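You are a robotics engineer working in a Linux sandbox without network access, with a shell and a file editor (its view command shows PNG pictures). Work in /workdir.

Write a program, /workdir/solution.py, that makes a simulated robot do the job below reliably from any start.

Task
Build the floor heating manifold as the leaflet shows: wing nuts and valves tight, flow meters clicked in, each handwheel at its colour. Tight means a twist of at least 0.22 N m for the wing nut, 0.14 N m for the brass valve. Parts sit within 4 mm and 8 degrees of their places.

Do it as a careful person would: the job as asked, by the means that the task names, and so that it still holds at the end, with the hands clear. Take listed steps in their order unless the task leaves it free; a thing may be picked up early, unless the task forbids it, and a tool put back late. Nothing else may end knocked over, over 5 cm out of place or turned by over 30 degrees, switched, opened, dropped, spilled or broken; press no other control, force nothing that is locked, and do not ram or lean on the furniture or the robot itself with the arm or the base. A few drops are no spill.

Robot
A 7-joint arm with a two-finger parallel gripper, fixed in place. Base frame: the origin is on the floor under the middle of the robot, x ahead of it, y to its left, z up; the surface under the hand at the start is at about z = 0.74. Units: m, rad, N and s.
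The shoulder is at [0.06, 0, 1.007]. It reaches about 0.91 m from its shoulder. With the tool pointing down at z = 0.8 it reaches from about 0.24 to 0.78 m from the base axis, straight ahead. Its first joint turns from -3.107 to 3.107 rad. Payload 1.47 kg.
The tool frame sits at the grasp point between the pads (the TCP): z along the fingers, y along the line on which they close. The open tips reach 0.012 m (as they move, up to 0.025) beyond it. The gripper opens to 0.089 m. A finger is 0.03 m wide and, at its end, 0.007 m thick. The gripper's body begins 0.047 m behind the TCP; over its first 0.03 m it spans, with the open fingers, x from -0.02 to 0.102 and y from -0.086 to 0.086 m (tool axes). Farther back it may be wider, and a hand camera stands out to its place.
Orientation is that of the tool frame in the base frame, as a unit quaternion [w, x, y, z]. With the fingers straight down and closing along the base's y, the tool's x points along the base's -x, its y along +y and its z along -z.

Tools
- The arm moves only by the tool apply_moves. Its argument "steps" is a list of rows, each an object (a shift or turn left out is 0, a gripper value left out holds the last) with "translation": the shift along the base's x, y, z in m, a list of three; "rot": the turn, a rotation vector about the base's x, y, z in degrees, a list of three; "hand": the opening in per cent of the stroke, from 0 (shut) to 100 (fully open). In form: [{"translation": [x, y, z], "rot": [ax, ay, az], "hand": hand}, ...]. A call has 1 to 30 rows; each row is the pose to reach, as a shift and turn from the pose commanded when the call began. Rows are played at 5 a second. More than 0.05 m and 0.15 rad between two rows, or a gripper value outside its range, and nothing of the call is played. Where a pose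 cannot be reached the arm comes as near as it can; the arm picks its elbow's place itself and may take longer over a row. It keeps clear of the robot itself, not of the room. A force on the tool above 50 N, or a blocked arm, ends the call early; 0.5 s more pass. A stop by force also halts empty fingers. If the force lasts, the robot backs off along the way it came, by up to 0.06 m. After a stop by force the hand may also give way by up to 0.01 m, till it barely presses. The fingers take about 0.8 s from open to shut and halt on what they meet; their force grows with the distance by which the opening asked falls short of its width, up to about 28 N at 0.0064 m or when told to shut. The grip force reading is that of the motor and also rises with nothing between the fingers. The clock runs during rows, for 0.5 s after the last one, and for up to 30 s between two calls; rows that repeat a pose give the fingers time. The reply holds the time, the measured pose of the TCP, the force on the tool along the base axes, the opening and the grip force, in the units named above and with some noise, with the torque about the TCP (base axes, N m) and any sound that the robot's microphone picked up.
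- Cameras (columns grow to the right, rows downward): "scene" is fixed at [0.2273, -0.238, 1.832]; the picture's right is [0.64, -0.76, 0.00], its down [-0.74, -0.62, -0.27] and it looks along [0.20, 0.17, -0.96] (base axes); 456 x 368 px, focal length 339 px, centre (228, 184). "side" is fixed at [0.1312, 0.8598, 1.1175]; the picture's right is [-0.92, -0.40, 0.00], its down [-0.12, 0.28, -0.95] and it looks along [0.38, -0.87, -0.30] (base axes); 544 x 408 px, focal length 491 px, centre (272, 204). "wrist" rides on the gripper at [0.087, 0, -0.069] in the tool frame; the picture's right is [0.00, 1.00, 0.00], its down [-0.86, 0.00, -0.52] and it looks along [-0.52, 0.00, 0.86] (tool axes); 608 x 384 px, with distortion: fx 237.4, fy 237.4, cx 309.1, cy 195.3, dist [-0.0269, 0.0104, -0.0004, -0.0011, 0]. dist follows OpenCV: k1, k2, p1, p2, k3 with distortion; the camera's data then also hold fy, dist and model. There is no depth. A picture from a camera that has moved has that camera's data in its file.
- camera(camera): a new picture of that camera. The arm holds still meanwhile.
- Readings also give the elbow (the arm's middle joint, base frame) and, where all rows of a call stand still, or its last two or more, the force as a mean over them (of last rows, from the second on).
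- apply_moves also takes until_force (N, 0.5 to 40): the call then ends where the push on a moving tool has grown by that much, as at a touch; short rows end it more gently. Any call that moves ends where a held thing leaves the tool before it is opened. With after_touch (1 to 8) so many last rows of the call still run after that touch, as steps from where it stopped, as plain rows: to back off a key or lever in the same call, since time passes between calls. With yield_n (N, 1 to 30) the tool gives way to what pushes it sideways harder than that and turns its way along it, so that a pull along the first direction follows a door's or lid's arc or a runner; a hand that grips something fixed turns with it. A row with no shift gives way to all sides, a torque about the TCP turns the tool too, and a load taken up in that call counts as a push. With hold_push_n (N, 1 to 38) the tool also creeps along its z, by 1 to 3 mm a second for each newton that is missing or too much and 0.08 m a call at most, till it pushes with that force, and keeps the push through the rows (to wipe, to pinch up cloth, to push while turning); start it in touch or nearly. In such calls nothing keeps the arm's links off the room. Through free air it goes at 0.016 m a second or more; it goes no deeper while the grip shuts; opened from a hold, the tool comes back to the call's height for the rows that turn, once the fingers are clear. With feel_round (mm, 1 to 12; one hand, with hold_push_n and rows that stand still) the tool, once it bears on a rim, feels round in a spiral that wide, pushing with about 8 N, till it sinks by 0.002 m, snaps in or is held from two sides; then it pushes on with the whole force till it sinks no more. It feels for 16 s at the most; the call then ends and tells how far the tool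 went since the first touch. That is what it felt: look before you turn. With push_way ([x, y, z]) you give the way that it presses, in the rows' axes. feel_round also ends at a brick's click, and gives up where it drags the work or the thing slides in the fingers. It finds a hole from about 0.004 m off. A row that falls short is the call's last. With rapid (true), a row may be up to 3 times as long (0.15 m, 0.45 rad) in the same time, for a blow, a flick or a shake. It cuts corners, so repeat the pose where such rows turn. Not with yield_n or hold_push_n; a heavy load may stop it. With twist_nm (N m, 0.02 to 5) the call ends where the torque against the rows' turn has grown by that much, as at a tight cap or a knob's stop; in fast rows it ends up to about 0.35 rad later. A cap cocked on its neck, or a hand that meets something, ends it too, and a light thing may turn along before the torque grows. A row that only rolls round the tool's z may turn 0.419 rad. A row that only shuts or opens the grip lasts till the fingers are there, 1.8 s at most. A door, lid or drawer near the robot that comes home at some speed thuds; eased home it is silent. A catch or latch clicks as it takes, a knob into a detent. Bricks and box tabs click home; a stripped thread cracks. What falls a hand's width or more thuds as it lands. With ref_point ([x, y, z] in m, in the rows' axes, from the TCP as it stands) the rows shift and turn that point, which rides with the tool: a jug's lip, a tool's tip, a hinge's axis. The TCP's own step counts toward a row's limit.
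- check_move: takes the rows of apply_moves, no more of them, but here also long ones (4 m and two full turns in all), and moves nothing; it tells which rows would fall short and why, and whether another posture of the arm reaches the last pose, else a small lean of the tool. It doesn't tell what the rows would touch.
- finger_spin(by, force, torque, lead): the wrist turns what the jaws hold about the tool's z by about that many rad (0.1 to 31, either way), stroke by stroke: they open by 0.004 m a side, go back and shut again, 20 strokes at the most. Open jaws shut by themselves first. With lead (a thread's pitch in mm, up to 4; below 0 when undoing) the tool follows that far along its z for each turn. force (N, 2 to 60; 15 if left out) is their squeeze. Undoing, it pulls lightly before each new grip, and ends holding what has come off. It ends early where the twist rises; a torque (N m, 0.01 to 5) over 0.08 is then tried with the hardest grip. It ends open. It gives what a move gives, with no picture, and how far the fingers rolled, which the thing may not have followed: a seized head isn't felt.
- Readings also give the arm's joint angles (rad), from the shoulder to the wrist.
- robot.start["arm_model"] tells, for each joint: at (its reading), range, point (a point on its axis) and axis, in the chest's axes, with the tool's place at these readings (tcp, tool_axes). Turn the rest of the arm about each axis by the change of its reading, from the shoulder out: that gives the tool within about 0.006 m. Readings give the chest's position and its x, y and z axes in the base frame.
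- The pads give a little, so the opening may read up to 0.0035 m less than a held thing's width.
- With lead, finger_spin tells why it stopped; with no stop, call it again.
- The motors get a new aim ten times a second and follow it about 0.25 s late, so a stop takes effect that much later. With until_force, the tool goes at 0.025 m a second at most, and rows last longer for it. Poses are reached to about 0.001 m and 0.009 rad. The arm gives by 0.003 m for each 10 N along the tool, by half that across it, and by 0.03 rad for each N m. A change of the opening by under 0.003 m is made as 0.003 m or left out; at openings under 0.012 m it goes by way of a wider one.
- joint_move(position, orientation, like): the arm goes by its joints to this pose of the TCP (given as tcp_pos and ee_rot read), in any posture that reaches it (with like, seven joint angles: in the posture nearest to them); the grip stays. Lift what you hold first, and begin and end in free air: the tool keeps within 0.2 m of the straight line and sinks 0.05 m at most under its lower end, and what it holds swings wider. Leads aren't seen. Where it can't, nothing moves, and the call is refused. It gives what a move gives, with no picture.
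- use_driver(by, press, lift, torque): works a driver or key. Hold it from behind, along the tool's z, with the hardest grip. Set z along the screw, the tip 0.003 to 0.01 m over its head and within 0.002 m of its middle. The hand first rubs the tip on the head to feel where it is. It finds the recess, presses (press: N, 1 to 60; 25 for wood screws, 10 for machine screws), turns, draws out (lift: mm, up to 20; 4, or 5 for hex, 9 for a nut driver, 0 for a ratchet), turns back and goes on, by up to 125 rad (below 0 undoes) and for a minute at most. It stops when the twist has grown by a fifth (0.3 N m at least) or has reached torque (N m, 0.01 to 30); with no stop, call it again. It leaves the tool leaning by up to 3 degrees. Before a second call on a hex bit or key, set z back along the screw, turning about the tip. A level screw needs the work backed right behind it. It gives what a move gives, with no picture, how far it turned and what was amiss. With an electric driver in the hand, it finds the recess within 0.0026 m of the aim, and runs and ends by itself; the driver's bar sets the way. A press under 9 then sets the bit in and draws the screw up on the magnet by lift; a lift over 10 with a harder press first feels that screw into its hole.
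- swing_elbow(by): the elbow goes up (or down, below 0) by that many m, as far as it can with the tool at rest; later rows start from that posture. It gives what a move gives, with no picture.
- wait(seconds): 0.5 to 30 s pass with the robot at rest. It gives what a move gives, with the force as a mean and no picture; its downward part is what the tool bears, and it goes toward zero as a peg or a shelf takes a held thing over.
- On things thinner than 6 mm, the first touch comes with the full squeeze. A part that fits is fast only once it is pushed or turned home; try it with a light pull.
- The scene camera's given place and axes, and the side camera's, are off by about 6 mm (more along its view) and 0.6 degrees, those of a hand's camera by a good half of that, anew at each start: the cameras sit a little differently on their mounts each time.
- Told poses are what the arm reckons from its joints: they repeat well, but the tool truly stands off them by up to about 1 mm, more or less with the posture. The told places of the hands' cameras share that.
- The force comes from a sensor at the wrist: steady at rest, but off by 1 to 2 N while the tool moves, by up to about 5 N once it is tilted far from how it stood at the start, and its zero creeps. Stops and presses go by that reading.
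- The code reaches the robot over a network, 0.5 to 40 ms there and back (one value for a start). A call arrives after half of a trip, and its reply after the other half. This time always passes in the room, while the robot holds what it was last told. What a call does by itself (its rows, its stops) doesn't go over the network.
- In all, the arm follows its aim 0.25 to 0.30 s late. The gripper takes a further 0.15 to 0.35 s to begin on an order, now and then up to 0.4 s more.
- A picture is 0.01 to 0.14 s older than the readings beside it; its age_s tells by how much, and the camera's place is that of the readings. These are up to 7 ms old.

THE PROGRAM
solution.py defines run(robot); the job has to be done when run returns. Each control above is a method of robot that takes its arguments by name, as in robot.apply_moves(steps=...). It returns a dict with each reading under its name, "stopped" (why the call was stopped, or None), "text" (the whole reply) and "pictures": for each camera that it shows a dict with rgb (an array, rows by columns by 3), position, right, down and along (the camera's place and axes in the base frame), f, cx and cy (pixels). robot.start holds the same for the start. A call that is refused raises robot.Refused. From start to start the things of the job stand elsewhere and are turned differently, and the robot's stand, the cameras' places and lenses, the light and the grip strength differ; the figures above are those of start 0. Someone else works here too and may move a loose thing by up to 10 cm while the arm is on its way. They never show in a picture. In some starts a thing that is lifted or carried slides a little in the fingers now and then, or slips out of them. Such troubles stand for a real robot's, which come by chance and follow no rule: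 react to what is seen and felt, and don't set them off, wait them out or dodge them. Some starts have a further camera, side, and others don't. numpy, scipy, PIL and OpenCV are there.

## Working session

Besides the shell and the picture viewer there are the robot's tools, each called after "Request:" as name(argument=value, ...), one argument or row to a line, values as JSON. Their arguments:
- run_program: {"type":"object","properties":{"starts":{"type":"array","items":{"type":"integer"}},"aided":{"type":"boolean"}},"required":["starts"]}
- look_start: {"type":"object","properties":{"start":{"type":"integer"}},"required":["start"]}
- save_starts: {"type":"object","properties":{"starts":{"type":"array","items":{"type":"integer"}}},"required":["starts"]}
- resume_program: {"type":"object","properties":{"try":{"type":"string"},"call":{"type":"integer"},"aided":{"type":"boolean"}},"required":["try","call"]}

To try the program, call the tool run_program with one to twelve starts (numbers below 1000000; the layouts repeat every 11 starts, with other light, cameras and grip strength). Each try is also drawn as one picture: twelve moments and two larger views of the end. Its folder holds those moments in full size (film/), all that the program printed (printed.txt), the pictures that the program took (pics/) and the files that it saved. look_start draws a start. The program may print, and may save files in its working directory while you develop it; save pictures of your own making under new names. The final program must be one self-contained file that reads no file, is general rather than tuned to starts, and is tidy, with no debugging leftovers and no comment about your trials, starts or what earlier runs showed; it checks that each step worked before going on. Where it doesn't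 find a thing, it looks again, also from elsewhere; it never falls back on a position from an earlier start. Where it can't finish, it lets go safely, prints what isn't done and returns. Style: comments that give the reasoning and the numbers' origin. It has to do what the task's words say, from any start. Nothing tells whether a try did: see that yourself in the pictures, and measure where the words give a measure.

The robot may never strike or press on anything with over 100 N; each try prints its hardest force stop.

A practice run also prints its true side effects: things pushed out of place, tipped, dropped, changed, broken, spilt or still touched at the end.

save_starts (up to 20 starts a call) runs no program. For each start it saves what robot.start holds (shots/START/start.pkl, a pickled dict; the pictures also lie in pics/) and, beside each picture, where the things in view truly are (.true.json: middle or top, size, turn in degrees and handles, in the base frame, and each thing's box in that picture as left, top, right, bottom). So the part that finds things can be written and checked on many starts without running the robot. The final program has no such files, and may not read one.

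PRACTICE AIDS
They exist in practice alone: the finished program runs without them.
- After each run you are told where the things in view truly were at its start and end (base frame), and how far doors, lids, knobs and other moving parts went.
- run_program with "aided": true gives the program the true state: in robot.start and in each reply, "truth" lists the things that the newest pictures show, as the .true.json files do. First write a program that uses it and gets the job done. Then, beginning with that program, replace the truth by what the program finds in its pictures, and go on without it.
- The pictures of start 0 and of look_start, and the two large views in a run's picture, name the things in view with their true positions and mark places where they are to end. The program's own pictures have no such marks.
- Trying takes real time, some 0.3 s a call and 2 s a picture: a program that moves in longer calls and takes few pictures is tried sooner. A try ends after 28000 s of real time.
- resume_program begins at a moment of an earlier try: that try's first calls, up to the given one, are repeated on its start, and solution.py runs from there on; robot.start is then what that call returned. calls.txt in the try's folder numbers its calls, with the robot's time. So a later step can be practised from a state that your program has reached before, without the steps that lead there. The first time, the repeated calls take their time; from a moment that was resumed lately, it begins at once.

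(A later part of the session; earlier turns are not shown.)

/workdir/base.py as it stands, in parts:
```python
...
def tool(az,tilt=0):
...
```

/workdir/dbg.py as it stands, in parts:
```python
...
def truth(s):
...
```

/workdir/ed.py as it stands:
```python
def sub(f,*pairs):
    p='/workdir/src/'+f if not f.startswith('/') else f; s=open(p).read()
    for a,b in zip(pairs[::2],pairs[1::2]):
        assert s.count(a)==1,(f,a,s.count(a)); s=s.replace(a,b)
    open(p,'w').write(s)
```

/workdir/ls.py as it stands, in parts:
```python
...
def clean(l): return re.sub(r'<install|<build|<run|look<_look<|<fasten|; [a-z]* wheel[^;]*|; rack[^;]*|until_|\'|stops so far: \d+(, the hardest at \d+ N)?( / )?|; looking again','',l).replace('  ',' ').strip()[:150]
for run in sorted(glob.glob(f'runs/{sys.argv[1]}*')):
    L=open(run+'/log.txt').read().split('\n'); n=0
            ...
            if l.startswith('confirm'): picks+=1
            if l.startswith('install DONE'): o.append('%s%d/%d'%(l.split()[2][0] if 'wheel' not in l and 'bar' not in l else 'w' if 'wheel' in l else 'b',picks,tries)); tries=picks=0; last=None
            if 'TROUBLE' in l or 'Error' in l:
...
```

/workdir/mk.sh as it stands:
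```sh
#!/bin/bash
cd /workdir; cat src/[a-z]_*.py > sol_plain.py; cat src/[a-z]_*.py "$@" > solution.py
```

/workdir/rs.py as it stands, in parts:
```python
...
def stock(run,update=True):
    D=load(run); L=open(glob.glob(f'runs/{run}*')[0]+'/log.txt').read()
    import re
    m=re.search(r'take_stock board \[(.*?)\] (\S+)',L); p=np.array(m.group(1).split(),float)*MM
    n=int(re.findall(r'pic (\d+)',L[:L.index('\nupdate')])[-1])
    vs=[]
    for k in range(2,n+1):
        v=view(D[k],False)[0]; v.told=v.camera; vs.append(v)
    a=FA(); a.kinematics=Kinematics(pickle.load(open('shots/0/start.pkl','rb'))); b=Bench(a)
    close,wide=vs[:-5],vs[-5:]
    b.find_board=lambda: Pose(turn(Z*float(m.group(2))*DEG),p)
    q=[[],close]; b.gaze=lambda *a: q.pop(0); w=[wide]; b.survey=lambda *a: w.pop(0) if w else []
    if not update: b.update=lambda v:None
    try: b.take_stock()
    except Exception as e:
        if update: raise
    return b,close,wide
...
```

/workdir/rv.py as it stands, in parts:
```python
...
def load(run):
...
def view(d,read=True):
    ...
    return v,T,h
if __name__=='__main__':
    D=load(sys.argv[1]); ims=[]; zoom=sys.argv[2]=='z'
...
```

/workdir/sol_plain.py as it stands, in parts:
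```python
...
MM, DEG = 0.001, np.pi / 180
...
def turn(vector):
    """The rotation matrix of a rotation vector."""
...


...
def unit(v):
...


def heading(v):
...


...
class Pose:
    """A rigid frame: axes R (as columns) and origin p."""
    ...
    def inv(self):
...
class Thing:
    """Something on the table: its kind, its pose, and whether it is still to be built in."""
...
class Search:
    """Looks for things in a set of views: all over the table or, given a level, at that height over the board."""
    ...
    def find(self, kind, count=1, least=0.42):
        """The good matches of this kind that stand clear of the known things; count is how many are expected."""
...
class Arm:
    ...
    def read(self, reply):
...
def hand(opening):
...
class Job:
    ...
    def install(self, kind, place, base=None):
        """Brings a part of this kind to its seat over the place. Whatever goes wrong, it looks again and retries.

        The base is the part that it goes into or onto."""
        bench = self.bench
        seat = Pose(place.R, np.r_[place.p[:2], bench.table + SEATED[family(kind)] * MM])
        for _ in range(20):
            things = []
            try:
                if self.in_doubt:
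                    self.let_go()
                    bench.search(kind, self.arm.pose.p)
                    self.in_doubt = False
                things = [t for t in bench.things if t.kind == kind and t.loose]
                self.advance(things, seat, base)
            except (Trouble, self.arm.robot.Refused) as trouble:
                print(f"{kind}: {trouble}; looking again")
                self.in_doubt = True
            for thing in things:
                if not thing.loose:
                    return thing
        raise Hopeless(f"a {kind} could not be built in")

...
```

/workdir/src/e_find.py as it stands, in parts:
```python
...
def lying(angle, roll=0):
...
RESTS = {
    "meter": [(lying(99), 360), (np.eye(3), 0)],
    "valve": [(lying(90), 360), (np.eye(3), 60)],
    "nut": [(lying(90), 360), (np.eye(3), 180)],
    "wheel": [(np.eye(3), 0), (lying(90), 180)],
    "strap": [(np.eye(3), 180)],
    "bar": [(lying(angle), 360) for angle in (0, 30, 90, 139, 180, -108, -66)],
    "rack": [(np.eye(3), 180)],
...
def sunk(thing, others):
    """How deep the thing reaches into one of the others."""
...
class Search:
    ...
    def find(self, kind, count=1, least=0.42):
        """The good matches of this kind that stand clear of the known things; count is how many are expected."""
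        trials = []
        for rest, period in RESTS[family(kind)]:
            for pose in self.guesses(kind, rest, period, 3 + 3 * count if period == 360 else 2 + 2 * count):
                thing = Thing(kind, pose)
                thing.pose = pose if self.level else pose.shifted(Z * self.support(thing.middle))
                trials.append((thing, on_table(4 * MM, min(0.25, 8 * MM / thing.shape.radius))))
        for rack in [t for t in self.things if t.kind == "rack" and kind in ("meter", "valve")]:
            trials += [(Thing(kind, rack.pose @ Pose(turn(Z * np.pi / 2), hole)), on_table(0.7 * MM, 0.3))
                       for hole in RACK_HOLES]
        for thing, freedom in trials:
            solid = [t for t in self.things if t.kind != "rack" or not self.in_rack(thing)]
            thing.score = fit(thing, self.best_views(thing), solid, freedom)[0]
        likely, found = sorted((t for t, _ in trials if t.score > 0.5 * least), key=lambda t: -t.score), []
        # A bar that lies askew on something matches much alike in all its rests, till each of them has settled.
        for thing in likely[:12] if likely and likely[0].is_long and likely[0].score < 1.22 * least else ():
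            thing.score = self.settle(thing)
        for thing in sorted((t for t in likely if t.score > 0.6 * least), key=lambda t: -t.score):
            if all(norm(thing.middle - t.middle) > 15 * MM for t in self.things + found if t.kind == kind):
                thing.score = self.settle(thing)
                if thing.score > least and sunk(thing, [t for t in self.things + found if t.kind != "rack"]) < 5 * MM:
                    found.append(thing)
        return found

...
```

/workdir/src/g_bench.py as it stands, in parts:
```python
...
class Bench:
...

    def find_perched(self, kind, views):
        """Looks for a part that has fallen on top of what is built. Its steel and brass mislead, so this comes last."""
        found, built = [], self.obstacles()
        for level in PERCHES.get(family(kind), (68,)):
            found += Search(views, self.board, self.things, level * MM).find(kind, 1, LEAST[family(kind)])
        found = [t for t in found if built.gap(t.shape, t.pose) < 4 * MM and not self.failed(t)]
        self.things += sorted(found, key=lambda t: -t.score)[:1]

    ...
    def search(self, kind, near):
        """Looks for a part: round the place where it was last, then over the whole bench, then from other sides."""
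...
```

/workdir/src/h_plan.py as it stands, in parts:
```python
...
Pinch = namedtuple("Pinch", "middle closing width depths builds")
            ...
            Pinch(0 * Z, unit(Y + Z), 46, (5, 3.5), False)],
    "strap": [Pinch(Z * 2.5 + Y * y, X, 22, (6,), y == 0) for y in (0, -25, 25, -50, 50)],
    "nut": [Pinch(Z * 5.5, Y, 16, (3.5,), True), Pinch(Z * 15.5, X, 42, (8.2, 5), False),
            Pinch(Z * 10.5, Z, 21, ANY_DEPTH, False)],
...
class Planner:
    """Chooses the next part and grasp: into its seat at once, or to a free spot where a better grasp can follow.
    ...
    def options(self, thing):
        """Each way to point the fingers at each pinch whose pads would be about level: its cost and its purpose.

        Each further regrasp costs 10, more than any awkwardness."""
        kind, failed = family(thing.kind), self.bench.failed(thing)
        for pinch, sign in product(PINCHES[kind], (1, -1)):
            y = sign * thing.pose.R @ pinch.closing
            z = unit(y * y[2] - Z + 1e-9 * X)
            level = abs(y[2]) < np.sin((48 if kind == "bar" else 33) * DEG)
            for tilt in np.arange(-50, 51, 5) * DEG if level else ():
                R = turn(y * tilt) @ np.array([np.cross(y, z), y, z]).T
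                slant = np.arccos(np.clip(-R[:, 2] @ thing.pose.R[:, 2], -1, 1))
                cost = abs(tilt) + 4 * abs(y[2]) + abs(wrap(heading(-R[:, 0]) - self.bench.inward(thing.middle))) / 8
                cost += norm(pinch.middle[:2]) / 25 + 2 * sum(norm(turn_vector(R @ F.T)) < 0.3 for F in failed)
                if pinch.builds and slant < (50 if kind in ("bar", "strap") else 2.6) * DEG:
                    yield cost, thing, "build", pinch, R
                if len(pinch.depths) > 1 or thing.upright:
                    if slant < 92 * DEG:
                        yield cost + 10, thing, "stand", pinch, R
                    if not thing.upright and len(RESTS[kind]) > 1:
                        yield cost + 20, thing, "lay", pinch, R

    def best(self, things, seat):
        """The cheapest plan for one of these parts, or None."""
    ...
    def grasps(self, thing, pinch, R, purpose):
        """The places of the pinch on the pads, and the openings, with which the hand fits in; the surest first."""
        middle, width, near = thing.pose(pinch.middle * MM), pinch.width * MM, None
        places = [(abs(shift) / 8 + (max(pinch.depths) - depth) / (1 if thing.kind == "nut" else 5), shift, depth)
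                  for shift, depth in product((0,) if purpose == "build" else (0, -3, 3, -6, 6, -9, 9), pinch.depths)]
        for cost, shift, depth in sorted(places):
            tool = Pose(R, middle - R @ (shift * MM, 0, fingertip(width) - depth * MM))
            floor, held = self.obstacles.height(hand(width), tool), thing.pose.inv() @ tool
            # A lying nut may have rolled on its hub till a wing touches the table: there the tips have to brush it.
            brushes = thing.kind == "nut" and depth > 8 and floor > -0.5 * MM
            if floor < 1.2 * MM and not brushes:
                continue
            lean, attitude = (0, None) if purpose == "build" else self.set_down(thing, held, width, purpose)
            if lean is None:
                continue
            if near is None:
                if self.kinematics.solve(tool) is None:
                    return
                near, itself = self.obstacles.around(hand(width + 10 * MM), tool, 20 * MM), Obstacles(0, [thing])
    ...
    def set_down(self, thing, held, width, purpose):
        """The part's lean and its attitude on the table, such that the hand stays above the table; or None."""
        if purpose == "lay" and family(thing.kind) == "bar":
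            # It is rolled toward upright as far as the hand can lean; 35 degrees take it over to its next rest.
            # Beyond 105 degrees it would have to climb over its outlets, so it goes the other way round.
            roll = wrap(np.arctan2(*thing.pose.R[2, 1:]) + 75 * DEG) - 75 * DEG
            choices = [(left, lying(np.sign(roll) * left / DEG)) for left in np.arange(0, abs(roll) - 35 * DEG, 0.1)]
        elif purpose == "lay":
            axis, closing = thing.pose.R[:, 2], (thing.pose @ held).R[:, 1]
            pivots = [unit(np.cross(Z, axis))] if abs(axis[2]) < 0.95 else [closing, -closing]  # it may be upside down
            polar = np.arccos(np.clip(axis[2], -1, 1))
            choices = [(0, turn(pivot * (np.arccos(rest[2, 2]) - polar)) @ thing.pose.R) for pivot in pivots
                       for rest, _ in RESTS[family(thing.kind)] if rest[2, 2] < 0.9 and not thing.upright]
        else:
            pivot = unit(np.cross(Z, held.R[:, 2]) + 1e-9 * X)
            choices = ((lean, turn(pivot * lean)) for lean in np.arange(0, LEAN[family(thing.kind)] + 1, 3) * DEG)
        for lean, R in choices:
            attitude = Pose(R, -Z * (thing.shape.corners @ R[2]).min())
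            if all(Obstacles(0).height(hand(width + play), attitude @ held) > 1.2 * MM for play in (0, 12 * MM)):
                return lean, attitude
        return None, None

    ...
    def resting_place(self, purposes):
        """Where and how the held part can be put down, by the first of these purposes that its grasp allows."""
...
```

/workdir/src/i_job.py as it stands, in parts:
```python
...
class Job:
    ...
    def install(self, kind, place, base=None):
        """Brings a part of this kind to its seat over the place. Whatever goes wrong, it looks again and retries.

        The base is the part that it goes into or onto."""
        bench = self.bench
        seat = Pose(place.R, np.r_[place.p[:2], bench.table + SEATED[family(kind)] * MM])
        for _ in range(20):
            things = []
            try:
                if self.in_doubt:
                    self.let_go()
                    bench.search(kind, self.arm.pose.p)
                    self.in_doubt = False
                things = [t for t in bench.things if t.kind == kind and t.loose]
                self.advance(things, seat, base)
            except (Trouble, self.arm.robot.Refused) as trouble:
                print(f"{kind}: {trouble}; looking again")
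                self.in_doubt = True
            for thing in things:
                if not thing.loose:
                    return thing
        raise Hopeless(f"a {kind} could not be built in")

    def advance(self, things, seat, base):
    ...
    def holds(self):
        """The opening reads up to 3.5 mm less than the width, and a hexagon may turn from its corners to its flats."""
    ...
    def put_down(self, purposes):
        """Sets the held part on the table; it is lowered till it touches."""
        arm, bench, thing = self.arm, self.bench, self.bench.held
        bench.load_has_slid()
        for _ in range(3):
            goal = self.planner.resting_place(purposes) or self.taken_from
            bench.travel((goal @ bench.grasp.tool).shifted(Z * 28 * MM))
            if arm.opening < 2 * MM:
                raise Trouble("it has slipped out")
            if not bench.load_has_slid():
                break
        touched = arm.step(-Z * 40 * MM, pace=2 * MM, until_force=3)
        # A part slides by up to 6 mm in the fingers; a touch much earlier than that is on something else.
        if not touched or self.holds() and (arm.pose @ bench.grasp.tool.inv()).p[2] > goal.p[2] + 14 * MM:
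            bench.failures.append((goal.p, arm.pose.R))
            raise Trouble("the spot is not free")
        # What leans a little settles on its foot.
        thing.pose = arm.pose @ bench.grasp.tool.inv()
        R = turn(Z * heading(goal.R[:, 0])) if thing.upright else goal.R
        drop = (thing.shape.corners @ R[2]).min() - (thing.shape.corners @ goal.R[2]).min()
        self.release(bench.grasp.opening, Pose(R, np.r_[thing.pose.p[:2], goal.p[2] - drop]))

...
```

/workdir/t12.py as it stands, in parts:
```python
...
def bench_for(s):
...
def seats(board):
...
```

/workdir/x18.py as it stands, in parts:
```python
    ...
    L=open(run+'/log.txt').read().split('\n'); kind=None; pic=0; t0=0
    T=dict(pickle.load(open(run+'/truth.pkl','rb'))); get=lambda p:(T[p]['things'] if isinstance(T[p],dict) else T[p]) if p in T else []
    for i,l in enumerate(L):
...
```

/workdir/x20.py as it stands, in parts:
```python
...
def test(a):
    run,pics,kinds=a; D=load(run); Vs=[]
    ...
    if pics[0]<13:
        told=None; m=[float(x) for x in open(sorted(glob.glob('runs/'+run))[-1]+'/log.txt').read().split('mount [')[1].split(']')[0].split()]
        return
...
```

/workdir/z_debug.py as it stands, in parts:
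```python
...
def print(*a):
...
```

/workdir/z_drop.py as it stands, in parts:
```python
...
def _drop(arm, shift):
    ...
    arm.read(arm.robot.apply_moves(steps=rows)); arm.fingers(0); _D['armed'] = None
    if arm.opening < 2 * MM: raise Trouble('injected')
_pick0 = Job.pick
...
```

Request:
run_program(
  starts=[135,132,137,131,134,136],
  aided=true,
)

```text
start 135: the program ran to its end; ended at 446 s after 240 calls; force stops 0; side effects: none; picture: runs/026_start135/film.png
truly, at the start (base frame, m): blue return bar middle [0.176, 0.527, 0.762], turned 35.0 degrees; red supply bar middle [0.157, 0.682, 0.762], turned 42.0 degrees; clamp strap middle [0.191, 0.331, 0.747], turned 58.0 degrees; clamp strap middle [0.308, 0.187, 0.747], turned 75.0 degrees; yellow handwheel middle [0.618, 0.046, 0.751], turned -69.0 degrees; green handwheel middle [0.48, 0.132, 0.751], turned -33.0 degrees; orange handwheel middle [0.715, -0.011, 0.751], turned 133.0 degrees; purple handwheel middle [0.529, 0.054, 0.751], turned 16.0 degrees; wing nut middle [0.422, 0.086, 0.748], turned 147.0 degrees; wing nut middle [0.484, -0.003, 0.748], turned -179.0 degrees; brass valve middle [0.545, 0.171, 0.751], turned -142.0 degrees; flow meter middle [0.583, 0.283, 0.752], turned 162.0 degrees; brass valve middle [0.603, 0.175, 0.768], turned -45.0 degrees; flow meter middle [0.742, 0.275, 0.752], turned 150.0 degrees; brass valve middle [0.641, 0.136, 0.768], turned -45.0 degrees; flow meter middle [0.684, 0.179, 0.777], turned -45.0 degrees
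truly, at the end (base frame, m): blue return bar middle [0.333, 0.33, 0.794], turned -45.0 degrees; red supply bar middle [0.406, 0.404, 0.794], turned -45.0 degrees; clamp strap middle [0.467, 0.276, 0.807], turned 136.0 degrees; clamp strap middle [0.29, 0.454, 0.807], turned 136.0 degrees; yellow handwheel middle [0.618, 0.046, 0.751], turned -69.0 degrees; green handwheel middle [0.48, 0.132, 0.751], turned -33.0 degrees; orange handwheel middle [0.715, -0.011, 0.751], turned 133.0 degrees; purple handwheel middle [0.529, 0.054, 0.751], turned 16.0 degrees; wing nut middle [0.422, 0.086, 0.748], turned 147.0 degrees; wing nut middle [0.484, -0.003, 0.748], turned -179.0 degrees; brass valve middle [0.545, 0.171, 0.751], turned -142.0 degrees; flow meter middle [0.583, 0.283, 0.752], turned 162.0 degrees; brass valve middle [0.603, 0.175, 0.768], turned -45.0 degrees; flow meter middle [0.742, 0.275, 0.752], turned 150.0 degrees; brass valve middle [0.641, 0.136, 0.768], turned -45.0 degrees; flow meter middle [0.684, 0.179, 0.777], turned -45.0 degrees
Giving up: end of test.
Not built in: 1 x yellow wheel, 1 x green wheel, 1 x orange wheel, 1 x purple wheel, 4 x meter, 4 x valve, 2 x nut.
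end t=446 calls 240 cpu 216

start 132: the program ran to its end; ended at 2893 s after 849 calls; force stops 0; side effects: none; picture: runs/026_start132/film.png
truly, at the start (base frame, m): blue return bar middle [0.506, 0.29, 0.762], turned 3.0 degrees; red supply bar middle [0.475, 0.394, 0.762], turned -7.0 degrees; clamp strap middle [0.284, 0.1, 0.747], turned -15.0 degrees; clamp strap middle [0.265, -0.299, 0.747], turned -165.0 degrees; yellow handwheel middle [0.432, -0.374, 0.751], turned -159.0 degrees; green handwheel middle [0.344, -0.171, 0.751], turned -70.0 degrees; orange handwheel middle [0.364, -0.453, 0.751], turned -133.0 degrees; purple handwheel middle [0.418, -0.239, 0.751], turned 17.0 degrees; wing nut middle [0.331, -0.078, 0.748], turned -165.0 degrees; wing nut middle [0.347, -0.299, 0.748], turned -7.0 degrees; brass valve middle [0.462, -0.194, 0.751], turned 147.0 degrees; flow meter middle [0.641, -0.147, 0.752], turned -41.0 degrees; brass valve middle [0.5, -0.257, 0.768], turned -90.0 degrees; flow meter middle [0.56, -0.257, 0.777], turned -90.0 degrees; brass valve middle [0.5, -0.311, 0.768], turned -90.0 degrees; flow meter middle [0.74, -0.225, 0.752], turned -7.0 degrees
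truly, at the end (base frame, m): blue return bar middle [0.507, 0.295, 0.762], turned 4.0 degrees; red supply bar middle [0.558, 0.132, 0.775], turned 1.0 degrees; clamp strap middle [0.284, 0.1, 0.747], turned -15.0 degrees; clamp strap middle [0.265, -0.299, 0.747], turned -165.0 degrees; yellow handwheel middle [0.432, -0.374, 0.751], turned -159.0 degrees; green handwheel middle [0.344, -0.171, 0.751], turned -70.0 degrees; orange handwheel middle [0.364, -0.453, 0.751], turned -133.0 degrees; purple handwheel middle [0.418, -0.239, 0.751], turned 17.0 degrees; wing nut middle [0.331, -0.078, 0.748], turned -165.0 degrees; wing nut middle [0.347, -0.299, 0.748], turned -7.0 degrees; brass valve middle [0.462, -0.194, 0.751], turned 147.0 degrees; flow meter middle [0.641, -0.147, 0.752], turned -41.0 degrees; brass valve middle [0.5, -0.257, 0.768], turned -90.0 degrees; flow meter middle [0.56, -0.257, 0.777], turned -90.0 degrees; brass valve middle [0.5, -0.311, 0.768], turned -90.0 degrees; flow meter middle [0.74, -0.225, 0.752], turned -7.0 degrees
Giving up: a red bar could not be built in.
Not built in: 1 x red bar, 1 x blue bar, 2 x strap, 1 x yellow wheel, 1 x green wheel, 1 x orange wheel, 1 x purple wheel, 4 x meter, 4 x valve, 2 x nut.
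end t=2893 calls 830 cpu 3598

start 137: the program ran to its end; ended at 2612 s after 696 calls; force stops 0; side effects: none; picture: runs/026_start137/film.png
truly, at the start (base frame, m): blue return bar middle [0.285, 0.652, 0.762], turned 44.0 degrees; red supply bar middle [0.275, 0.801, 0.762], turned -126.0 degrees; clamp strap middle [0.221, 0.485, 0.747], turned -42.0 degrees; clamp strap middle [0.436, 0.224, 0.747], turned 39.0 degrees; yellow handwheel middle [0.586, 0.118, 0.751], turned -39.0 degrees; green handwheel middle [0.572, 0.191, 0.751], turned 149.0 degrees; orange handwheel middle [0.66, -0.01, 0.751], turned 15.0 degrees; purple handwheel middle [0.627, 0.16, 0.751], turned -150.0 degrees; wing nut middle [0.538, 0.138, 0.748], turned 34.0 degrees; wing nut middle [0.536, 0.049, 0.748], turned 88.0 degrees; brass valve middle [0.606, 0.237, 0.751], turned 44.0 degrees; flow meter middle [0.667, 0.364, 0.752], turned -175.0 degrees; brass valve middle [0.674, 0.245, 0.768], turned -45.0 degrees; flow meter middle [0.716, 0.288, 0.777], turned -45.0 degrees; brass valve middle [0.698, 0.137, 0.751], turned 51.0 degrees; flow meter middle [0.754, 0.25, 0.777], turned -45.0 degrees
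truly, at the end (base frame, m): blue return bar middle [0.285, 0.652, 0.762], turned 44.0 degrees; red supply bar middle [0.557, 0.608, 0.762], turned -63.0 degrees; clamp strap middle [0.221, 0.485, 0.747], turned -42.0 degrees; clamp strap middle [0.436, 0.224, 0.747], turned 39.0 degrees; yellow handwheel middle [0.586, 0.118, 0.751], turned -39.0 degrees; green handwheel middle [0.572, 0.191, 0.751], turned 149.0 degrees; orange handwheel middle [0.66, -0.01, 0.751], turned 15.0 degrees; purple handwheel middle [0.627, 0.16, 0.751], turned -150.0 degrees; wing nut middle [0.538, 0.138, 0.748], turned 34.0 degrees; wing nut middle [0.536, 0.049, 0.748], turned 88.0 degrees; brass valve middle [0.606, 0.237, 0.751], turned 44.0 degrees; flow meter middle [0.667, 0.364, 0.752], turned -175.0 degrees; brass valve middle [0.674, 0.245, 0.768], turned -45.0 degrees; flow meter middle [0.716, 0.288, 0.777], turned -45.0 degrees; brass valve middle [0.698, 0.137, 0.751], turned 51.0 degrees; flow meter middle [0.754, 0.25, 0.777], turned -45.0 degrees
Giving up: a red bar could not be built in.
Not built in: 1 x red bar, 1 x blue bar, 2 x strap, 1 x yellow wheel, 1 x green wheel, 1 x orange wheel, 1 x purple wheel, 4 x meter, 4 x valve, 2 x nut.
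end t=2612 calls 696 cpu 3547

start 131: the program ran to its end; ended at 354 s after 180 calls; force stops 0; side effects: none; picture: runs/026_start131/film.png
truly, at the start (base frame, m): blue return bar middle [0.17, 0.548, 0.762], turned -143.0 degrees; red supply bar middle [0.061, 0.702, 0.762], turned 22.0 degrees; clamp strap middle [0.169, 0.343, 0.747], turned -153.0 degrees; clamp strap middle [0.303, 0.174, 0.747], turned 15.0 degrees; yellow handwheel middle [0.498, 0.046, 0.751], turned -119.0 degrees; green handwheel middle [0.434, 0.221, 0.751], turned -141.0 degrees; orange handwheel middle [0.591, -0.045, 0.751], turned -119.0 degrees; purple handwheel middle [0.516, 0.158, 0.751], turned -35.0 degrees; wing nut middle [0.474, 0.109, 0.748], turned -38.0 degrees; wing nut middle [0.406, 0.081, 0.748], turned -27.0 degrees; brass valve middle [0.525, 0.245, 0.768], turned -43.0 degrees; flow meter middle [0.561, 0.403, 0.752], turned -88.0 degrees; brass valve middle [0.564, 0.208, 0.768], turned -43.0 degrees; flow meter middle [0.655, 0.265, 0.752], turned 7.0 degrees; brass valve middle [0.603, 0.171, 0.768], turned -43.0 degrees; flow meter middle [0.762, 0.253, 0.752], turned 109.0 degrees
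truly, at the end (base frame, m): blue return bar middle [0.297, 0.365, 0.794], turned -45.0 degrees; red supply bar middle [0.372, 0.437, 0.794], turned -45.0 degrees; clamp strap middle [0.255, 0.488, 0.807], turned 135.0 degrees; clamp strap middle [0.432, 0.312, 0.807], turned -45.0 degrees; yellow handwheel middle [0.498, 0.046, 0.751], turned -119.0 degrees; green handwheel middle [0.434, 0.221, 0.751], turned -141.0 degrees; orange handwheel middle [0.591, -0.045, 0.751], turned -119.0 degrees; purple handwheel middle [0.516, 0.158, 0.751], turned -35.0 degrees; wing nut middle [0.474, 0.109, 0.748], turned -38.0 degrees; wing nut middle [0.406, 0.081, 0.748], turned -27.0 degrees; brass valve middle [0.525, 0.245, 0.768], turned -43.0 degrees; flow meter middle [0.561, 0.403, 0.752], turned -88.0 degrees; brass valve middle [0.564, 0.208, 0.768], turned -43.0 degrees; flow meter middle [0.655, 0.265, 0.752], turned 7.0 degrees; brass valve middle [0.603, 0.171, 0.768], turned -43.0 degrees; flow meter middle [0.762, 0.253, 0.752], turned 109.0 degrees
Giving up: end of test.
Not built in: 1 x yellow wheel, 1 x green wheel, 1 x orange wheel, 1 x purple wheel, 4 x meter, 4 x valve, 2 x nut.
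end t=354 calls 180 cpu 147

start 134: the program ran to its end; ended at 1786 s after 877 calls; force stops 0; side effects: none; picture: runs/026_start134/film.png
truly, at the start (base frame, m): blue return bar middle [0.212, 0.673, 0.762], turned 45.0 degrees; red supply bar middle [0.044, 0.735, 0.762], turned 36.0 degrees; clamp strap middle [0.173, 0.357, 0.747], turned 48.0 degrees; clamp strap middle [0.331, 0.252, 0.747], turned -154.0 degrees; yellow handwheel middle [0.573, 0.092, 0.751], turned -65.0 degrees; green handwheel middle [0.474, 0.232, 0.751], turned -43.0 degrees; orange handwheel middle [0.665, 0.063, 0.751], turned 60.0 degrees; purple handwheel middle [0.46, 0.112, 0.751], turned 22.0 degrees; wing nut middle [0.437, 0.177, 0.748], turned -156.0 degrees; wing nut middle [0.518, 0.057, 0.748], turned 55.0 degrees; brass valve middle [0.471, 0.266, 0.754], turned 93.0 degrees; flow meter middle [0.544, 0.491, 0.752], turned 106.0 degrees; brass valve middle [0.603, 0.245, 0.768], turned -45.0 degrees; flow meter middle [0.658, 0.343, 0.752], turned -46.0 degrees; brass valve middle [0.602, 0.173, 0.751], turned 28.0 degrees; flow meter middle [0.711, 0.272, 0.759], turned 44.0 degrees
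truly, at the end (base frame, m): blue return bar middle [0.331, 0.402, 0.794], turned -45.0 degrees; red supply bar middle [0.405, 0.475, 0.794], turned -45.0 degrees; clamp strap middle [0.289, 0.523, 0.807], turned -45.0 degrees; clamp strap middle [0.672, -0.073, 0.751], turned -35.0 degrees; yellow handwheel middle [0.573, 0.092, 0.751], turned -65.0 degrees; green handwheel middle [0.474, 0.232, 0.751], turned -43.0 degrees; orange handwheel middle [0.665, 0.063, 0.751], turned 60.0 degrees; purple handwheel middle [0.46, 0.112, 0.751], turned 22.0 degrees; wing nut middle [0.437, 0.177, 0.748], turned -156.0 degrees; wing nut middle [0.518, 0.057, 0.748], turned 55.0 degrees; brass valve middle [0.471, 0.266, 0.754], turned 93.0 degrees; flow meter middle [0.544, 0.491, 0.752], turned 106.0 degrees; brass valve middle [0.603, 0.245, 0.768], turned -45.0 degrees; flow meter middle [0.658, 0.343, 0.752], turned -46.0 degrees; brass valve middle [0.602, 0.173, 0.751], turned 28.0 degrees; flow meter middle [0.711, 0.272, 0.759], turned 44.0 degrees
Giving up: a strap could not be built in.
Not built in: 1 x strap, 1 x yellow wheel, 1 x green wheel, 1 x orange wheel, 1 x purple wheel, 4 x meter, 4 x valve, 2 x nut.
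end t=1786 calls 877 cpu 812

start 136: the program ran to its end; ended at 2134 s after 958 calls; force stops 0; side effects: none; picture: runs/026_start136/film.png
truly, at the start (base frame, m): blue return bar middle [0.261, 0.505, 0.762], turned 38.0 degrees; red supply bar middle [0.185, 0.618, 0.762], turned -125.0 degrees; clamp strap middle [0.186, 0.295, 0.747], turned 53.0 degrees; clamp strap middle [0.321, 0.159, 0.747], turned -118.0 degrees; yellow handwheel middle [0.55, 0.024, 0.751], turned -50.0 degrees; green handwheel middle [0.493, 0.14, 0.751], turned 89.0 degrees; orange handwheel middle [0.58, -0.072, 0.751], turned 15.0 degrees; purple handwheel middle [0.532, 0.078, 0.751], turned -47.0 degrees; wing nut middle [0.485, 0.036, 0.748], turned 59.0 degrees; wing nut middle [0.529, -0.035, 0.748], turned 76.0 degrees; brass valve middle [0.573, 0.154, 0.751], turned 47.0 degrees; flow meter middle [0.619, 0.361, 0.752], turned 153.0 degrees; brass valve middle [0.636, 0.09, 0.751], turned -154.0 degrees; flow meter middle [0.681, 0.182, 0.777], turned -45.0 degrees; brass valve middle [0.664, 0.048, 0.751], turned 2.0 degrees; flow meter middle [0.719, 0.144, 0.777], turned -45.0 degrees
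truly, at the end (base frame, m): blue return bar middle [0.368, 0.295, 0.794], turned -45.0 degrees; red supply bar middle [0.442, 0.368, 0.794], turned -45.0 degrees; clamp strap middle [0.123, 0.102, 0.053], turned -140.0 degrees; clamp strap middle [0.174, 0.552, 0.747], turned -102.0 degrees; yellow handwheel middle [0.55, 0.024, 0.751], turned -50.0 degrees; green handwheel middle [0.493, 0.14, 0.751], turned 89.0 degrees; orange handwheel middle [0.58, -0.072, 0.751], turned 15.0 degrees; purple handwheel middle [0.532, 0.078, 0.751], turned -47.0 degrees; wing nut middle [0.485, 0.036, 0.748], turned 59.0 degrees; wing nut middle [0.529, -0.035, 0.748], turned 76.0 degrees; brass valve middle [0.573, 0.154, 0.751], turned 47.0 degrees; flow meter middle [0.622, 0.366, 0.752], turned 83.0 degrees; brass valve middle [0.636, 0.09, 0.752], turned -154.0 degrees; flow meter middle [0.681, 0.182, 0.777], turned -45.0 degrees; brass valve middle [0.664, 0.049, 0.751], turned 2.0 degrees; flow meter middle [0.765, 0.183, 0.752], turned -39.0 degrees
Giving up: a strap could not be built in.
Not built in: 2 x strap, 1 x yellow wheel, 1 x green wheel, 1 x orange wheel, 1 x purple wheel, 4 x meter, 4 x valve, 2 x nut.
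end t=2134 calls 958 cpu 943
```

```bash
cd /workdir && cat > dr.py <<'EOF'
# dr.py RUN [max]: story of drops
import sys,glob,re,pickle,numpy as np
for run in sorted(glob.glob(f'runs/{sys.argv[1]}*')):
    L=open(run+'/log.txt').read().split('\n'); T=dict(pickle.load(open(run+'/truth.pkl','rb'))); o=[]; pic=0; want=None
    m=re.search(r'take_stock board \[(.*?)\] (\S+)','\n'.join(L)); p=np.array(m.group(1).split(),float); a=np.radians(float(m.group(2))); R=np.array([[np.cos(a),np.sin(a),0],[-np.sin(a),np.cos(a),0],[0,0,1]])
    for l in L:
        m=re.match(r'\s+#(\d+) pic (\d+)',l)
        if m:
            pic=int(m.group(2))
            if want and pic in T:
                c=[(np.linalg.norm((R@(np.array(x['centre'])*1000-p)-want[1])[:2]),x) for x in (T[pic]['things'] if isinstance(T[pic],dict) else T[pic]) if want[0] in x['name']]
                if c: x=min(c,key=lambda c:c[0])[1]; o.append('=>p%d(%d,%d,%d y%d t%d)'%(pic,*(R@(np.array(x['centre'])*1000-p)),(x['yaw']-np.degrees(a)+180)%360-180,x['tilt']))
            want=None
        if l.startswith('INJECT'):
            m=re.match(r"INJECT (.*?) \('(\w+)', (?:np.float64\()?([\d.]+)\)+ \[(.*)\]",l); q=np.array(m.group(4).split(),float); want=(m.group(1).split()[0],q); o.append('\n  DROP %s %s %d,%d,%d'%(m.group(1),m.group(2),*q))
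        elif l.startswith('confirm'):
            m=re.search(r'\[(.*)\] tilt (\d+) (\w+) score (\S+)',l); o.append('c(%d,%d,%d t%s %s%s)'%(*map(float,m.group(1).split()),m.group(2),m.group(4),'' if m.group(3)=='True' else ' NO'))
        elif l.startswith('best') and 'None' not in l and 'confirm' in prev: o.append(l.split()[-2])
        elif l.startswith('find_perched') and 'False' not in l: o.append('PERCH')
        elif 'shove' in l and "until_force': 15" in l: o.append('shove')
        elif l.startswith('TROUBLE') and 'injected' not in l:
            t='<%s>'%l.split(': ')[-1].replace('; looking again','')[-16:]
            if o[-1].startswith(t): o[-1]+='+'
            else: o.append(t)
        elif l.startswith('install DONE'): o.append('DONE')
        prev=l
    n=int(sys.argv[2]) if len(sys.argv)>2 else 260
    print(run[5:],'\n'.join(x[:n] for x in ' '.join(o).split('\n')[1:]).join(['\n','']))
EOF
python3 dr.py 026
```

```text
026_start131 
  DROP blue bar rise -223,-24,91 =>p18(-201,-24,27 y-89 t70) shove c(-232,-42,28 t66 0.69) lay 
  DROP blue bar swing -263,-23,173 =>p26(-328,0,22 y-47 t0) c(-328,-1,22 t0 0.82) build 
  DROP blue bar rise -318,-4,95 =>p31(-327,-1,22 y-47 t0) c(-327,-2,22 t0 0.88) build c(-7,-56,54 t0 0.80) DONE c(-83,-162,7 t0 1.19) build c(-125,1,66 t0 0.98) DONE c(131,-188,7 t0 1.19) build c(124,0,66 t0 1.08) DONE
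026_start132 
  DROP red bar swing -178,67,144 =>p15(-215,112,50 y44 t141) PERCH c(-215,114,50 t143 1.00) lay 
  DROP red bar rise -223,122,165 =>p25(-168,62,46 y62 t35) c(-168,80,39 t35 0.65) build 
  DROP red bar swing -46,68,199 =>p30(-91,82,33 y91 t90) <none is in reach>++++++++++++++++
026_start134 
  DROP blue bar rise -291,58,103 =>p18(-348,51,25 y91 t110) c(-349,51,25 t108 0.95) lay 
  DROP blue bar swing -358,30,198 =>p23(-327,48,21 y90 t0) c(-327,48,22 t0 0.84) build c(-9,-57,54 t0 0.84) DONE c(-89,-200,7 t0 1.23) build 
  DROP strap swing -101,-159,148 =>p31(-107,-143,6 y78 t0) c(-107,-144,7 t0 1.22) build 
  DROP strap rise -107,-144,86 =>p36(-114,-167,6 y67 t0) c(-114,-168,7 t0 1.16) build c(-125,-1,66 t0 0.93) DONE c(96,-163,7 t0 1.19) build 
  DROP strap swing 111,-68,149 =>p44(115,-49,66 y-148 t0) PERCH c(115,-50,66 t1 1.13) stand c(599,-135,7 t0 1.19) build <opped on its way> <none is in reach>++++++++++++++++
026_start135 
  DROP blue bar swing -44,-32,172 =>p18(-44,-47,56 y9 t25) PERCH c(-45,-48,56 t23 0.83) build c(-8,-57,54 t0 0.73) DONE c(73,-175,7 t0 1.22) build 
  DROP strap rise 73,-176,103 =>p31(79,-185,8 y114 t0) c(77,-186,7 t0 1.20) build c(-125,1,66 t0 0.96) DONE c(-109,-155,7 t0 1.21) build 
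  DROP strap rise -109,-154,114 =>p39(-108,-154,8 y88 t0) c(-108,-154,7 t0 1.21) build 
  DROP strap swing -23,-67,146 =>p44(1,-54,76 y48 t0) PERCH c(0,-55,75 t3 1.00) stand c(475,-159,7 t0 1.20) build c(125,0,66 t0 0.99) DONE
026_start136 
  DROP blue bar swing -63,-14,174 =>p19(-2,-105,35 y45 t171) c(-2,-105,35 t172 0.96) lay 
  DROP blue bar swing 234,12,194 =>p24(263,36,59 y3 t149) PERCH c(262,36,58 t151 1.00) lay 
  DROP blue bar swing 418,80,224 =>p34(447,29,35 y25 t5) c(445,30,35 t4 0.79) build c(-8,-56,54 t0 0.82) DONE c(53,-185,7 t0 1.18) build 
  DROP strap rise 53,-184,102 =>p42(44,-156,6 y107 t180) c(42,-156,7 t0 1.04) build < as it should be> c(-132,-235,7 t0 1.01) build 
  DROP strap rise -132,-234,75 =>p51(-132,-234,1 y63 t4) c(43,-157,7 t0 0.98) build < as it should be> c(42,-157,7 t0 1.06) build < as it should be> c(43,-157,7 t0 0.97) build < as it should be> c(42,-157,7 t0 1.06) build < as it should be> c(43,-157,7 t0 0.98
026_start137 
  DROP red bar swing -124,118,231 =>p18(-54,155,24 y-25 t178) c(-58,148,27 t90 0.76) lay < as it should be> c(-41,145,29 t2 0.90) build 
  DROP red bar rise -47,125,188 =>p27(-46,197,21 y-18 t0) <none is in reach>+++++++++++++++
```

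```bash
cd /workdir; python3 ls.py 026_start132 "^(update|best|find_per)" | sed -n 12,22p | cut -c1-130; python3 ls.py 026_start137 "^(update|best|find_per)" | sed -n 10,18p | cut -c1-130; python3 ls.py 026_start134 "TROUBLE|left th" | sed -n 5,9p | cut -c1-160; python3 - <<'EOF'
import sys; sys.path.insert(0,'.')
from rv import *
ims=[]
for r,n in (('026_start132',30),('026_start132',31),('026_start137',27),('026_start137',28),('026_start136',42),('026_start134',57)):
    v,T,h=view(load(r)[n],False); ims.append(cv2.putText(np.ascontiguousarray(v.rgb[...,::-1].astype('u1')),r[-3:]+':'+str(n),(5,20),0,0.7,(0,0,255),2))
cv2.imwrite('v/a.png',np.vstack([np.hstack(ims[i:i+2]) for i in (0,2,4)]))
EOF
```

```text
132: 108 update missing {red bar: 1}; blue bar [-254.5 31.6 22.5] tilt 0 0.79; strap [-58.7 -190.2 7.0] tilt 0 1.08; strap [339.0 
132: 122 update missing {red bar: 1}; blue bar [-254.9 31.7 22.5] tilt 0 0.79; strap [-59.3 -190.7 7.0] tilt 0 1.08; strap [339.3 
132: 122 find_perched red bar -> False (28.3s)
132: 132 update missing {red bar: 1}; blue bar [-255.1 31.7 22.5] tilt 0 0.79; strap [-59.4 -190.7 7.0] tilt 0 1.08; strap [339.1 
132: 132 find_perched red bar -> False (37.4s)
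132: 142 update missing {red bar: 1}; blue bar [-255.2 31.6 22.5] tilt 0 0.79; strap [-59.6 -191.1 7.0] tilt 0 1.08; strap [339.1 
132: 142 find_perched red bar -> False (48.8s)
132: 142 best None (0.0s)
132: 142 best None (0.0s)
132: 151 update missing {red bar: 1}; blue bar [-254.8 31.8 22.5] tilt 0 0.79; strap [-59.5 -189.8 7.0] tilt 0 1.08; strap [339.1 
132: 165 update missing {red bar: 1}; blue bar [-254.9 31.5 22.5] tilt 0 0.79; strap [-59.5 -190.7 7.0] tilt 0 1.08; strap [339.0 
137: 74 best red bar [-41.0 145.5 29.7] tilt 2 cost 0.4 w 34.0 open 48.0 build (0.2s)
137: 78 best red bar [-41.6 145.0 29.7] tilt 2 cost 0.4 w 34.0 open 48.0 build (0.2s)
137: 94 update missing {red bar: 1}; blue bar [-268.9 38.0 22.5] tilt 0 0.78; strap [140.9 -158.7 7.0] tilt 0 1.09; strap [-196.5 
137: 104 update missing {red bar: 1}; blue bar [-269.6 37.8 22.5] tilt 0 0.78; strap [140.1 -158.4 7.0] tilt 0 1.09; strap [-196.8
137: 104 find_perched red bar -> False (29.1s)
137: 116 update missing {red bar: 1}; blue bar [-269.8 38.0 22.5] tilt 0 0.78; strap [139.8 -158.3 7.0] tilt 0 1.09; strap [-196.6
137: 116 find_perched red bar -> False (35.1s)
137: 126 update missing {red bar: 1}; blue bar [-270.1 37.9 22.5] tilt 0 0.78; strap [139.9 -158.4 7.0] tilt 0 1.09; strap [-196.6
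137: 126 find_perched red bar -> False (55.0s)
134: 183 TROUBLE strap: injected
134: #231 t414 reach<_reach<travel [598.9 -136.0 139.2] [-0.1 0.7 -0.0 1.3 0.0 1.2 1.6] F [0.2 0.2 0.1] Tz 0.01 o 0.0 STOP stopped in row 4: the held thing
134: 231 TROUBLE strap: the hand was stopped on its way
134: 269 TROUBLE strap: none is in reach
134: 307 TROUBLE strap: none is in reach
```

View /workdir/v/a.png

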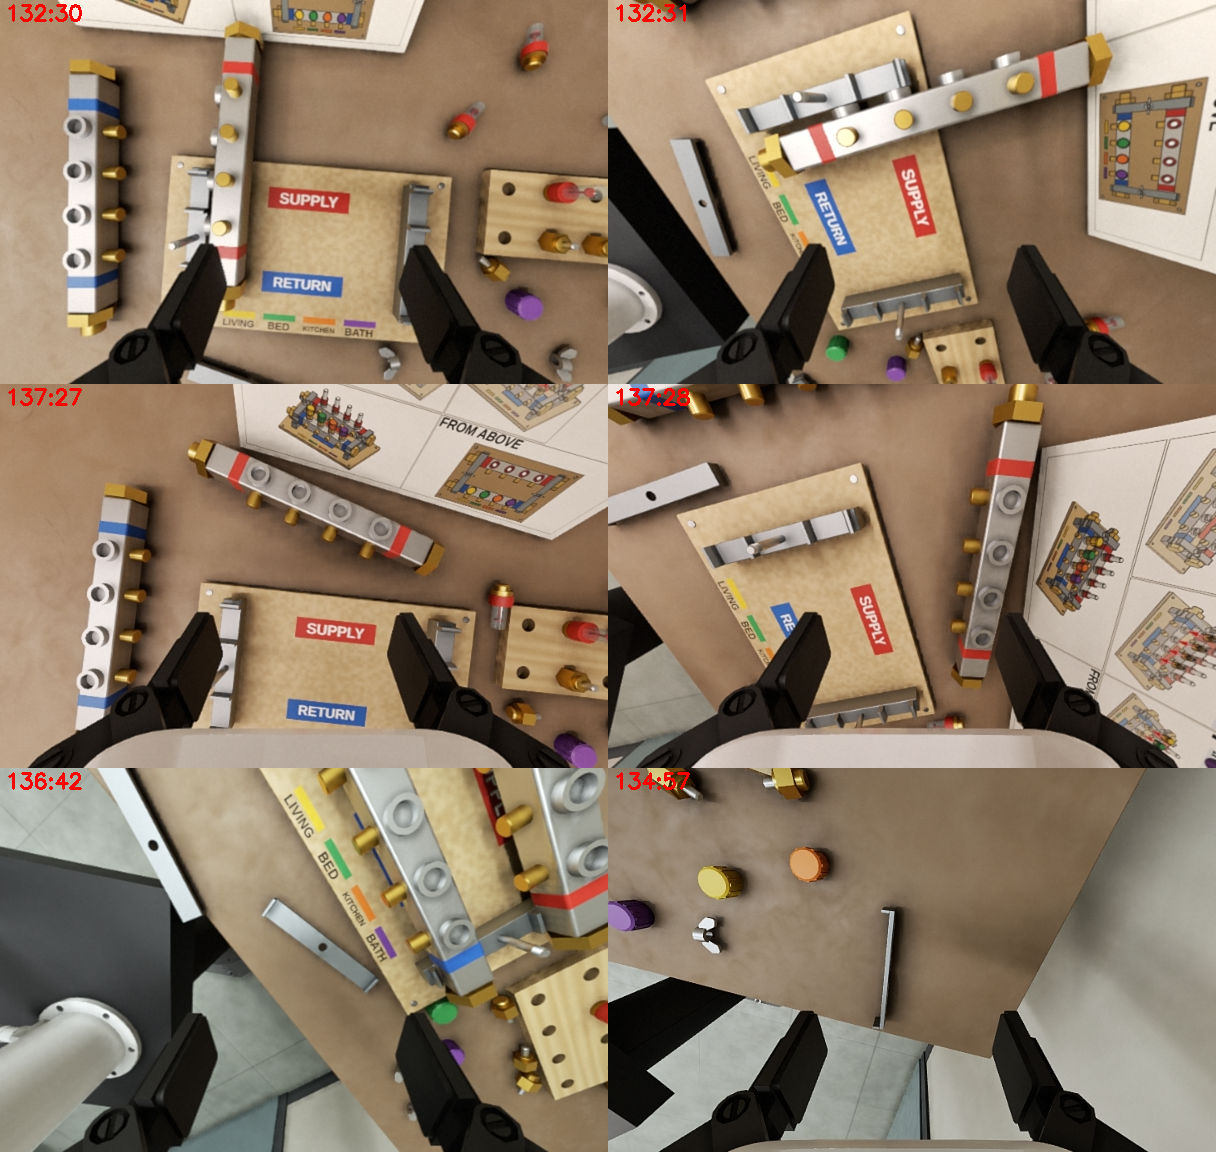

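```bash
cd /workdir && cat > /tmp/e1.py <<'EOF'
from ed import sub
sub('e_find.py','''    "strap": [(np.eye(3), 180)],
''','''    "strap": [(np.eye(3), 180), (turn(Y * np.pi / 2), 360), (lying(180), 180)],
''',
'''                if thing.score > least and sunk(thing, [t for t in self.things + found if t.kind != "rack"]) < 5 * MM:
''','''                # Parts stand in the rack, and the leaflet's place is known only roughly.
                solid = [t for t in self.things + found if t.kind not in ("rack", "leaflet")]
                if thing.score > least and sunk(thing, solid) < 5 * MM:
''',
'''        # A bar that lies askew on something matches much alike in all its rests, till each of them has settled.
''','''        # A long thing that lies askew on something matches much alike in all its rests, till each has settled.
''')
sub('h_plan.py','''    "strap": [Pinch(Z * 2.5 + Y * y, X, 22, (6,), y == 0) for y in (0, -25, 25, -50, 50)],
''','''    # A strap on its edge is taken by its faces, one on its back with the fingertips down on the table.
    "strap": [*(Pinch(Z * 2.5 + Y * y, X, 22, (6,), y == 0) for y in (0, -25, 25, -50, 50)),
              *(Pinch(Z * 2.5 + X * x, Z, 5, (4, 2), False) for x in (-7, 7)),
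              *(Pinch(Z * 2.5 + Y * y, X, 22, (0, -1.5), False) for y in (-25, 25))],
''',
'''                if len(pinch.depths) > 1 or thing.upright:
                    if slant < 92 * DEG:
                        yield cost + 10, thing, "stand", pinch, R
                    if not thing.upright and len(RESTS[kind]) > 1:
''','''                if len(pinch.depths) > 1 or thing.upright:
                    if slant < 92 * DEG and max(pinch.depths) > 0:
                        yield cost + 10, thing, "stand", pinch, R
                    if not thing.upright:
''',
'''            brushes = thing.kind == "nut" and depth > 8 and floor > -0.5 * MM
''','''            brushes = (thing.kind == "nut" and depth > 8 or thing.kind == "strap" and depth <= 0) and floor > -0.5 * MM
''',
'''        elif purpose == "lay":
            axis, closing''','''        elif purpose == "lay" and thing.kind == "strap":
            # From its edge it is tipped past the 45 degrees at which it falls flat; from its back, end over end.
            up = thing.pose.R[2]
            pivots, most = ([X, -X], 70 * DEG) if up[2] < -0.7 else ([unit(np.cross(up, Z))], 43 * DEG)
            choices = [(left, turn(pivot * left)) for left in np.arange(0, most, 0.05) for pivot in pivots]
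        elif purpose == "lay":
            axis, closing''')
sub('i_job.py','''        for _ in range(20):
            things = []
''','''        patience = 20
        while patience > 0:
            things = []
''',
'''                if not thing.loose:
                    return thing
''','''                if not thing.loose:
                    return thing
            patience -= 1 if things else 5  # searching the whole bench in vain is not worth many repeats
''',
'''        if not touched or self.holds() and (arm.pose @ bench.grasp.tool.inv()).p[2] > goal.p[2] + 14 * MM:
''','''        # A strap that comes down on its end turns in the pads without a push worth the name.
        early = self.holds() and (arm.pose @ bench.grasp.tool.inv()).p[2] > goal.p[2] + 14 * MM
        if early if touched else not thing.is_long:
''')
EOF
python3 /tmp/e1.py; ./mk.sh; cat > /tmp/x1.py <<'EOF'
from t12 import *
def tilt(R): return np.degrees(np.arccos(R[2,2]))
def one(s):
  b=bench_for(s); pl=Planner(b); out=''
  for (kind,seat),t in zip(seats(b.board)[:2],[[t for t in b.things if t.kind==k][0] for k in ('red bar','blue bar')]): t.pose=seat; t.loose=False
  for w in [t for t in b.things if t.kind=='strap']:
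    seat=b.board@Pose(p=(0.125,0,0.068)); P=w.pose
    for r in (90,-90,180):
        R=turn(Z*heading(P.R[:,0]))@turn(Y*r*DEG); w.pose=Pose(R,np.r_[P.p[:2],b.table-(w.shape.corners@R[2]).min()]); t0=time.time()
        p=pl.best([w],seat)
        if not p: out+=' %d:NONE(%.0fs)'%(r,time.time()-t0); continue
        T=w.pose@p.grasp.tool; out+=' %d:%s w%.0f hand %.0f floor %.1f'%(r,p.purpose,p.grasp.width*1000,180-tilt(T.R),1000*(T(hand(p.grasp.width).corners)[:,2].min()-b.table))
        b.held,b.grasp=w,p.grasp; b.arm.pose=T; w.pose=pl.resting_place(['lay'] if p.purpose=='lay' else ['stand','lay']); b.held=None; out+='>%.0f hand %.0f'%(tilt(w.pose.R),180-tilt((w.pose@p.grasp.tool).R))
        out+='(%.0fs)'%(time.time()-t0)
    w.pose=P; out+='\n '
  print(s,out)
from multiprocessing import Pool
with Pool(2) as p: p.map(one,[0,3,5,6],1)
EOF
OMP_NUM_THREADS=1 timeout 570 python3 /tmp/x1.py
```

```text
0  90:lay w5 hand 10 floor 11.5>37 hand 53(4s) -90:lay w5 hand 15 floor 10.3>37 hand 54(5s) 180:lay w22 hand 35 floor 0.3>69 hand 76(16s)
  90:lay w5 hand 0 floor 14.0>34 hand 56(3s) -90:lay w5 hand 0 floor 14.0>34 hand 56(3s) 180:lay w22 hand 35 floor 0.3>69 hand 76(29s)
 
5  90:lay w5 hand 0 floor 14.0>34 hand 56(1s) -90:lay w5 hand 0 floor 14.0>34 hand 56(1s) 180:lay w22 hand 35 floor 0.3>69 hand 76(33s)
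  90:lay w5 hand 0 floor 14.0>34 hand 56(2s) -90:lay w5 hand 0 floor 14.0>34 hand 56(2s) 180:lay w22 hand 35 floor 0.3>69 hand 76(15s)
 
3  90:lay w5 hand 0 floor 14.0>34 hand 56(3s) -90:lay w5 hand 0 floor 14.0>34 hand 56(3s) 180:lay w22 hand 35 floor 0.3>69 hand 76(27s)
  90:lay w5 hand 0 floor 14.0>34 hand 56(2s) -90:lay w5 hand 0 floor 14.0>34 hand 56(3s) 180:lay w22 hand 35 floor 0.3>69 hand 76(25s)
 
6  90:lay w5 hand 0 floor 14.0>34 hand 56(4s) -90:lay w5 hand 0 floor 14.0>34 hand 56(4s) 180:lay w22 hand 35 floor 0.3>69 hand 76(15s)
  90:lay w5 hand 0 floor 14.0>34 hand 56(4s) -90:lay w5 hand 0 floor 14.0>34 hand 56(4s) 180:lay w22 hand 35 floor 0.3>69 hand 76(29s)
 
```

```bash
cd /workdir && cat > x20.py <<'EOF'
from rv import *
import time
def test(a):
    run,pics,kind=a; D=load(run); Vs=[view(D[n])[0] for n in pics]
    T=[Thing(k,Pose(R,p),l) for k,R,p,l,h in D[pics[0]]['things']]; board=T[0].pose
    S=Search(Vs,board,[t for t in T if t.kind!=kind or not t.loose]); t0=time.time(); F=S.find(kind,2 if kind=='strap' else 1,0.5)
    print(run,pics[0],'; '.join('%.2f %s yaw %.0f up %s'%(t.score,np.round(board.inv()(t.middle)*1000),heading(board.R.T@t.length)/DEG,t.pose.R[2].round(1)) for t in F[:3])+' %.0fs'%(time.time()-t0),flush=True)
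if __name__=='__main__':
    from multiprocessing import Pool
    with Pool(2) as p: p.map(test,[(r,list(range(a,a+3)),k) for r,a,k in (('026_start132',30,'red bar'),('026_start137',27,'red bar'),('026_start136',42,'strap'),('026_start134',57,'strap'),('026_start134',31,'strap'),('026_start135',31,'strap'))],1)
EOF
OMP_NUM_THREADS=1 python3 x20.py
```

```text
026_start137 27 0.92 [-46. 198.  22.] yaw -18 up [0. 0. 1.] 19s
026_start132 30 0.80 [-92.  83.  35.] yaw 91 up [-0. -1.  0.] 21s
026_start136 42 1.04 [  43. -157.    7.] yaw 18 up [ 0.  0. -1.]; 1.00 [-133. -235.    7.] yaw 167 up [0. 0. 1.]; 0.57 [  -6. -173.    7.] yaw 18 up [ 0.  0. -1.] 6s
026_start134 57 1.00 [ 566. -151.   11.] yaw 100 up [-1.  0.  0.]; 0.66 [ 575. -199.   11.] yaw 100 up [-1.  0.  0.]; 0.62 [ 476. -253.    7.] yaw -180 up [0. 0. 1.] 4s
026_start135 31 1.11 [  79. -186.    7.] yaw -155 up [0. 0. 1.]; 0.97 [-111. -156.    7.] yaw -168 up [0. 0. 1.]; 0.69 [-165. -168.    7.] yaw -167 up [0. 0. 1.] 6s
026_start134 31 1.09 [-108. -145.    7.] yaw 168 up [0. 0. 1.]; 1.06 [  96. -163.    7.] yaw 161 up [0. 0. 1.]; 0.81 [ 146. -180.    7.] yaw 161 up [0. 0. 1.] 6s
```

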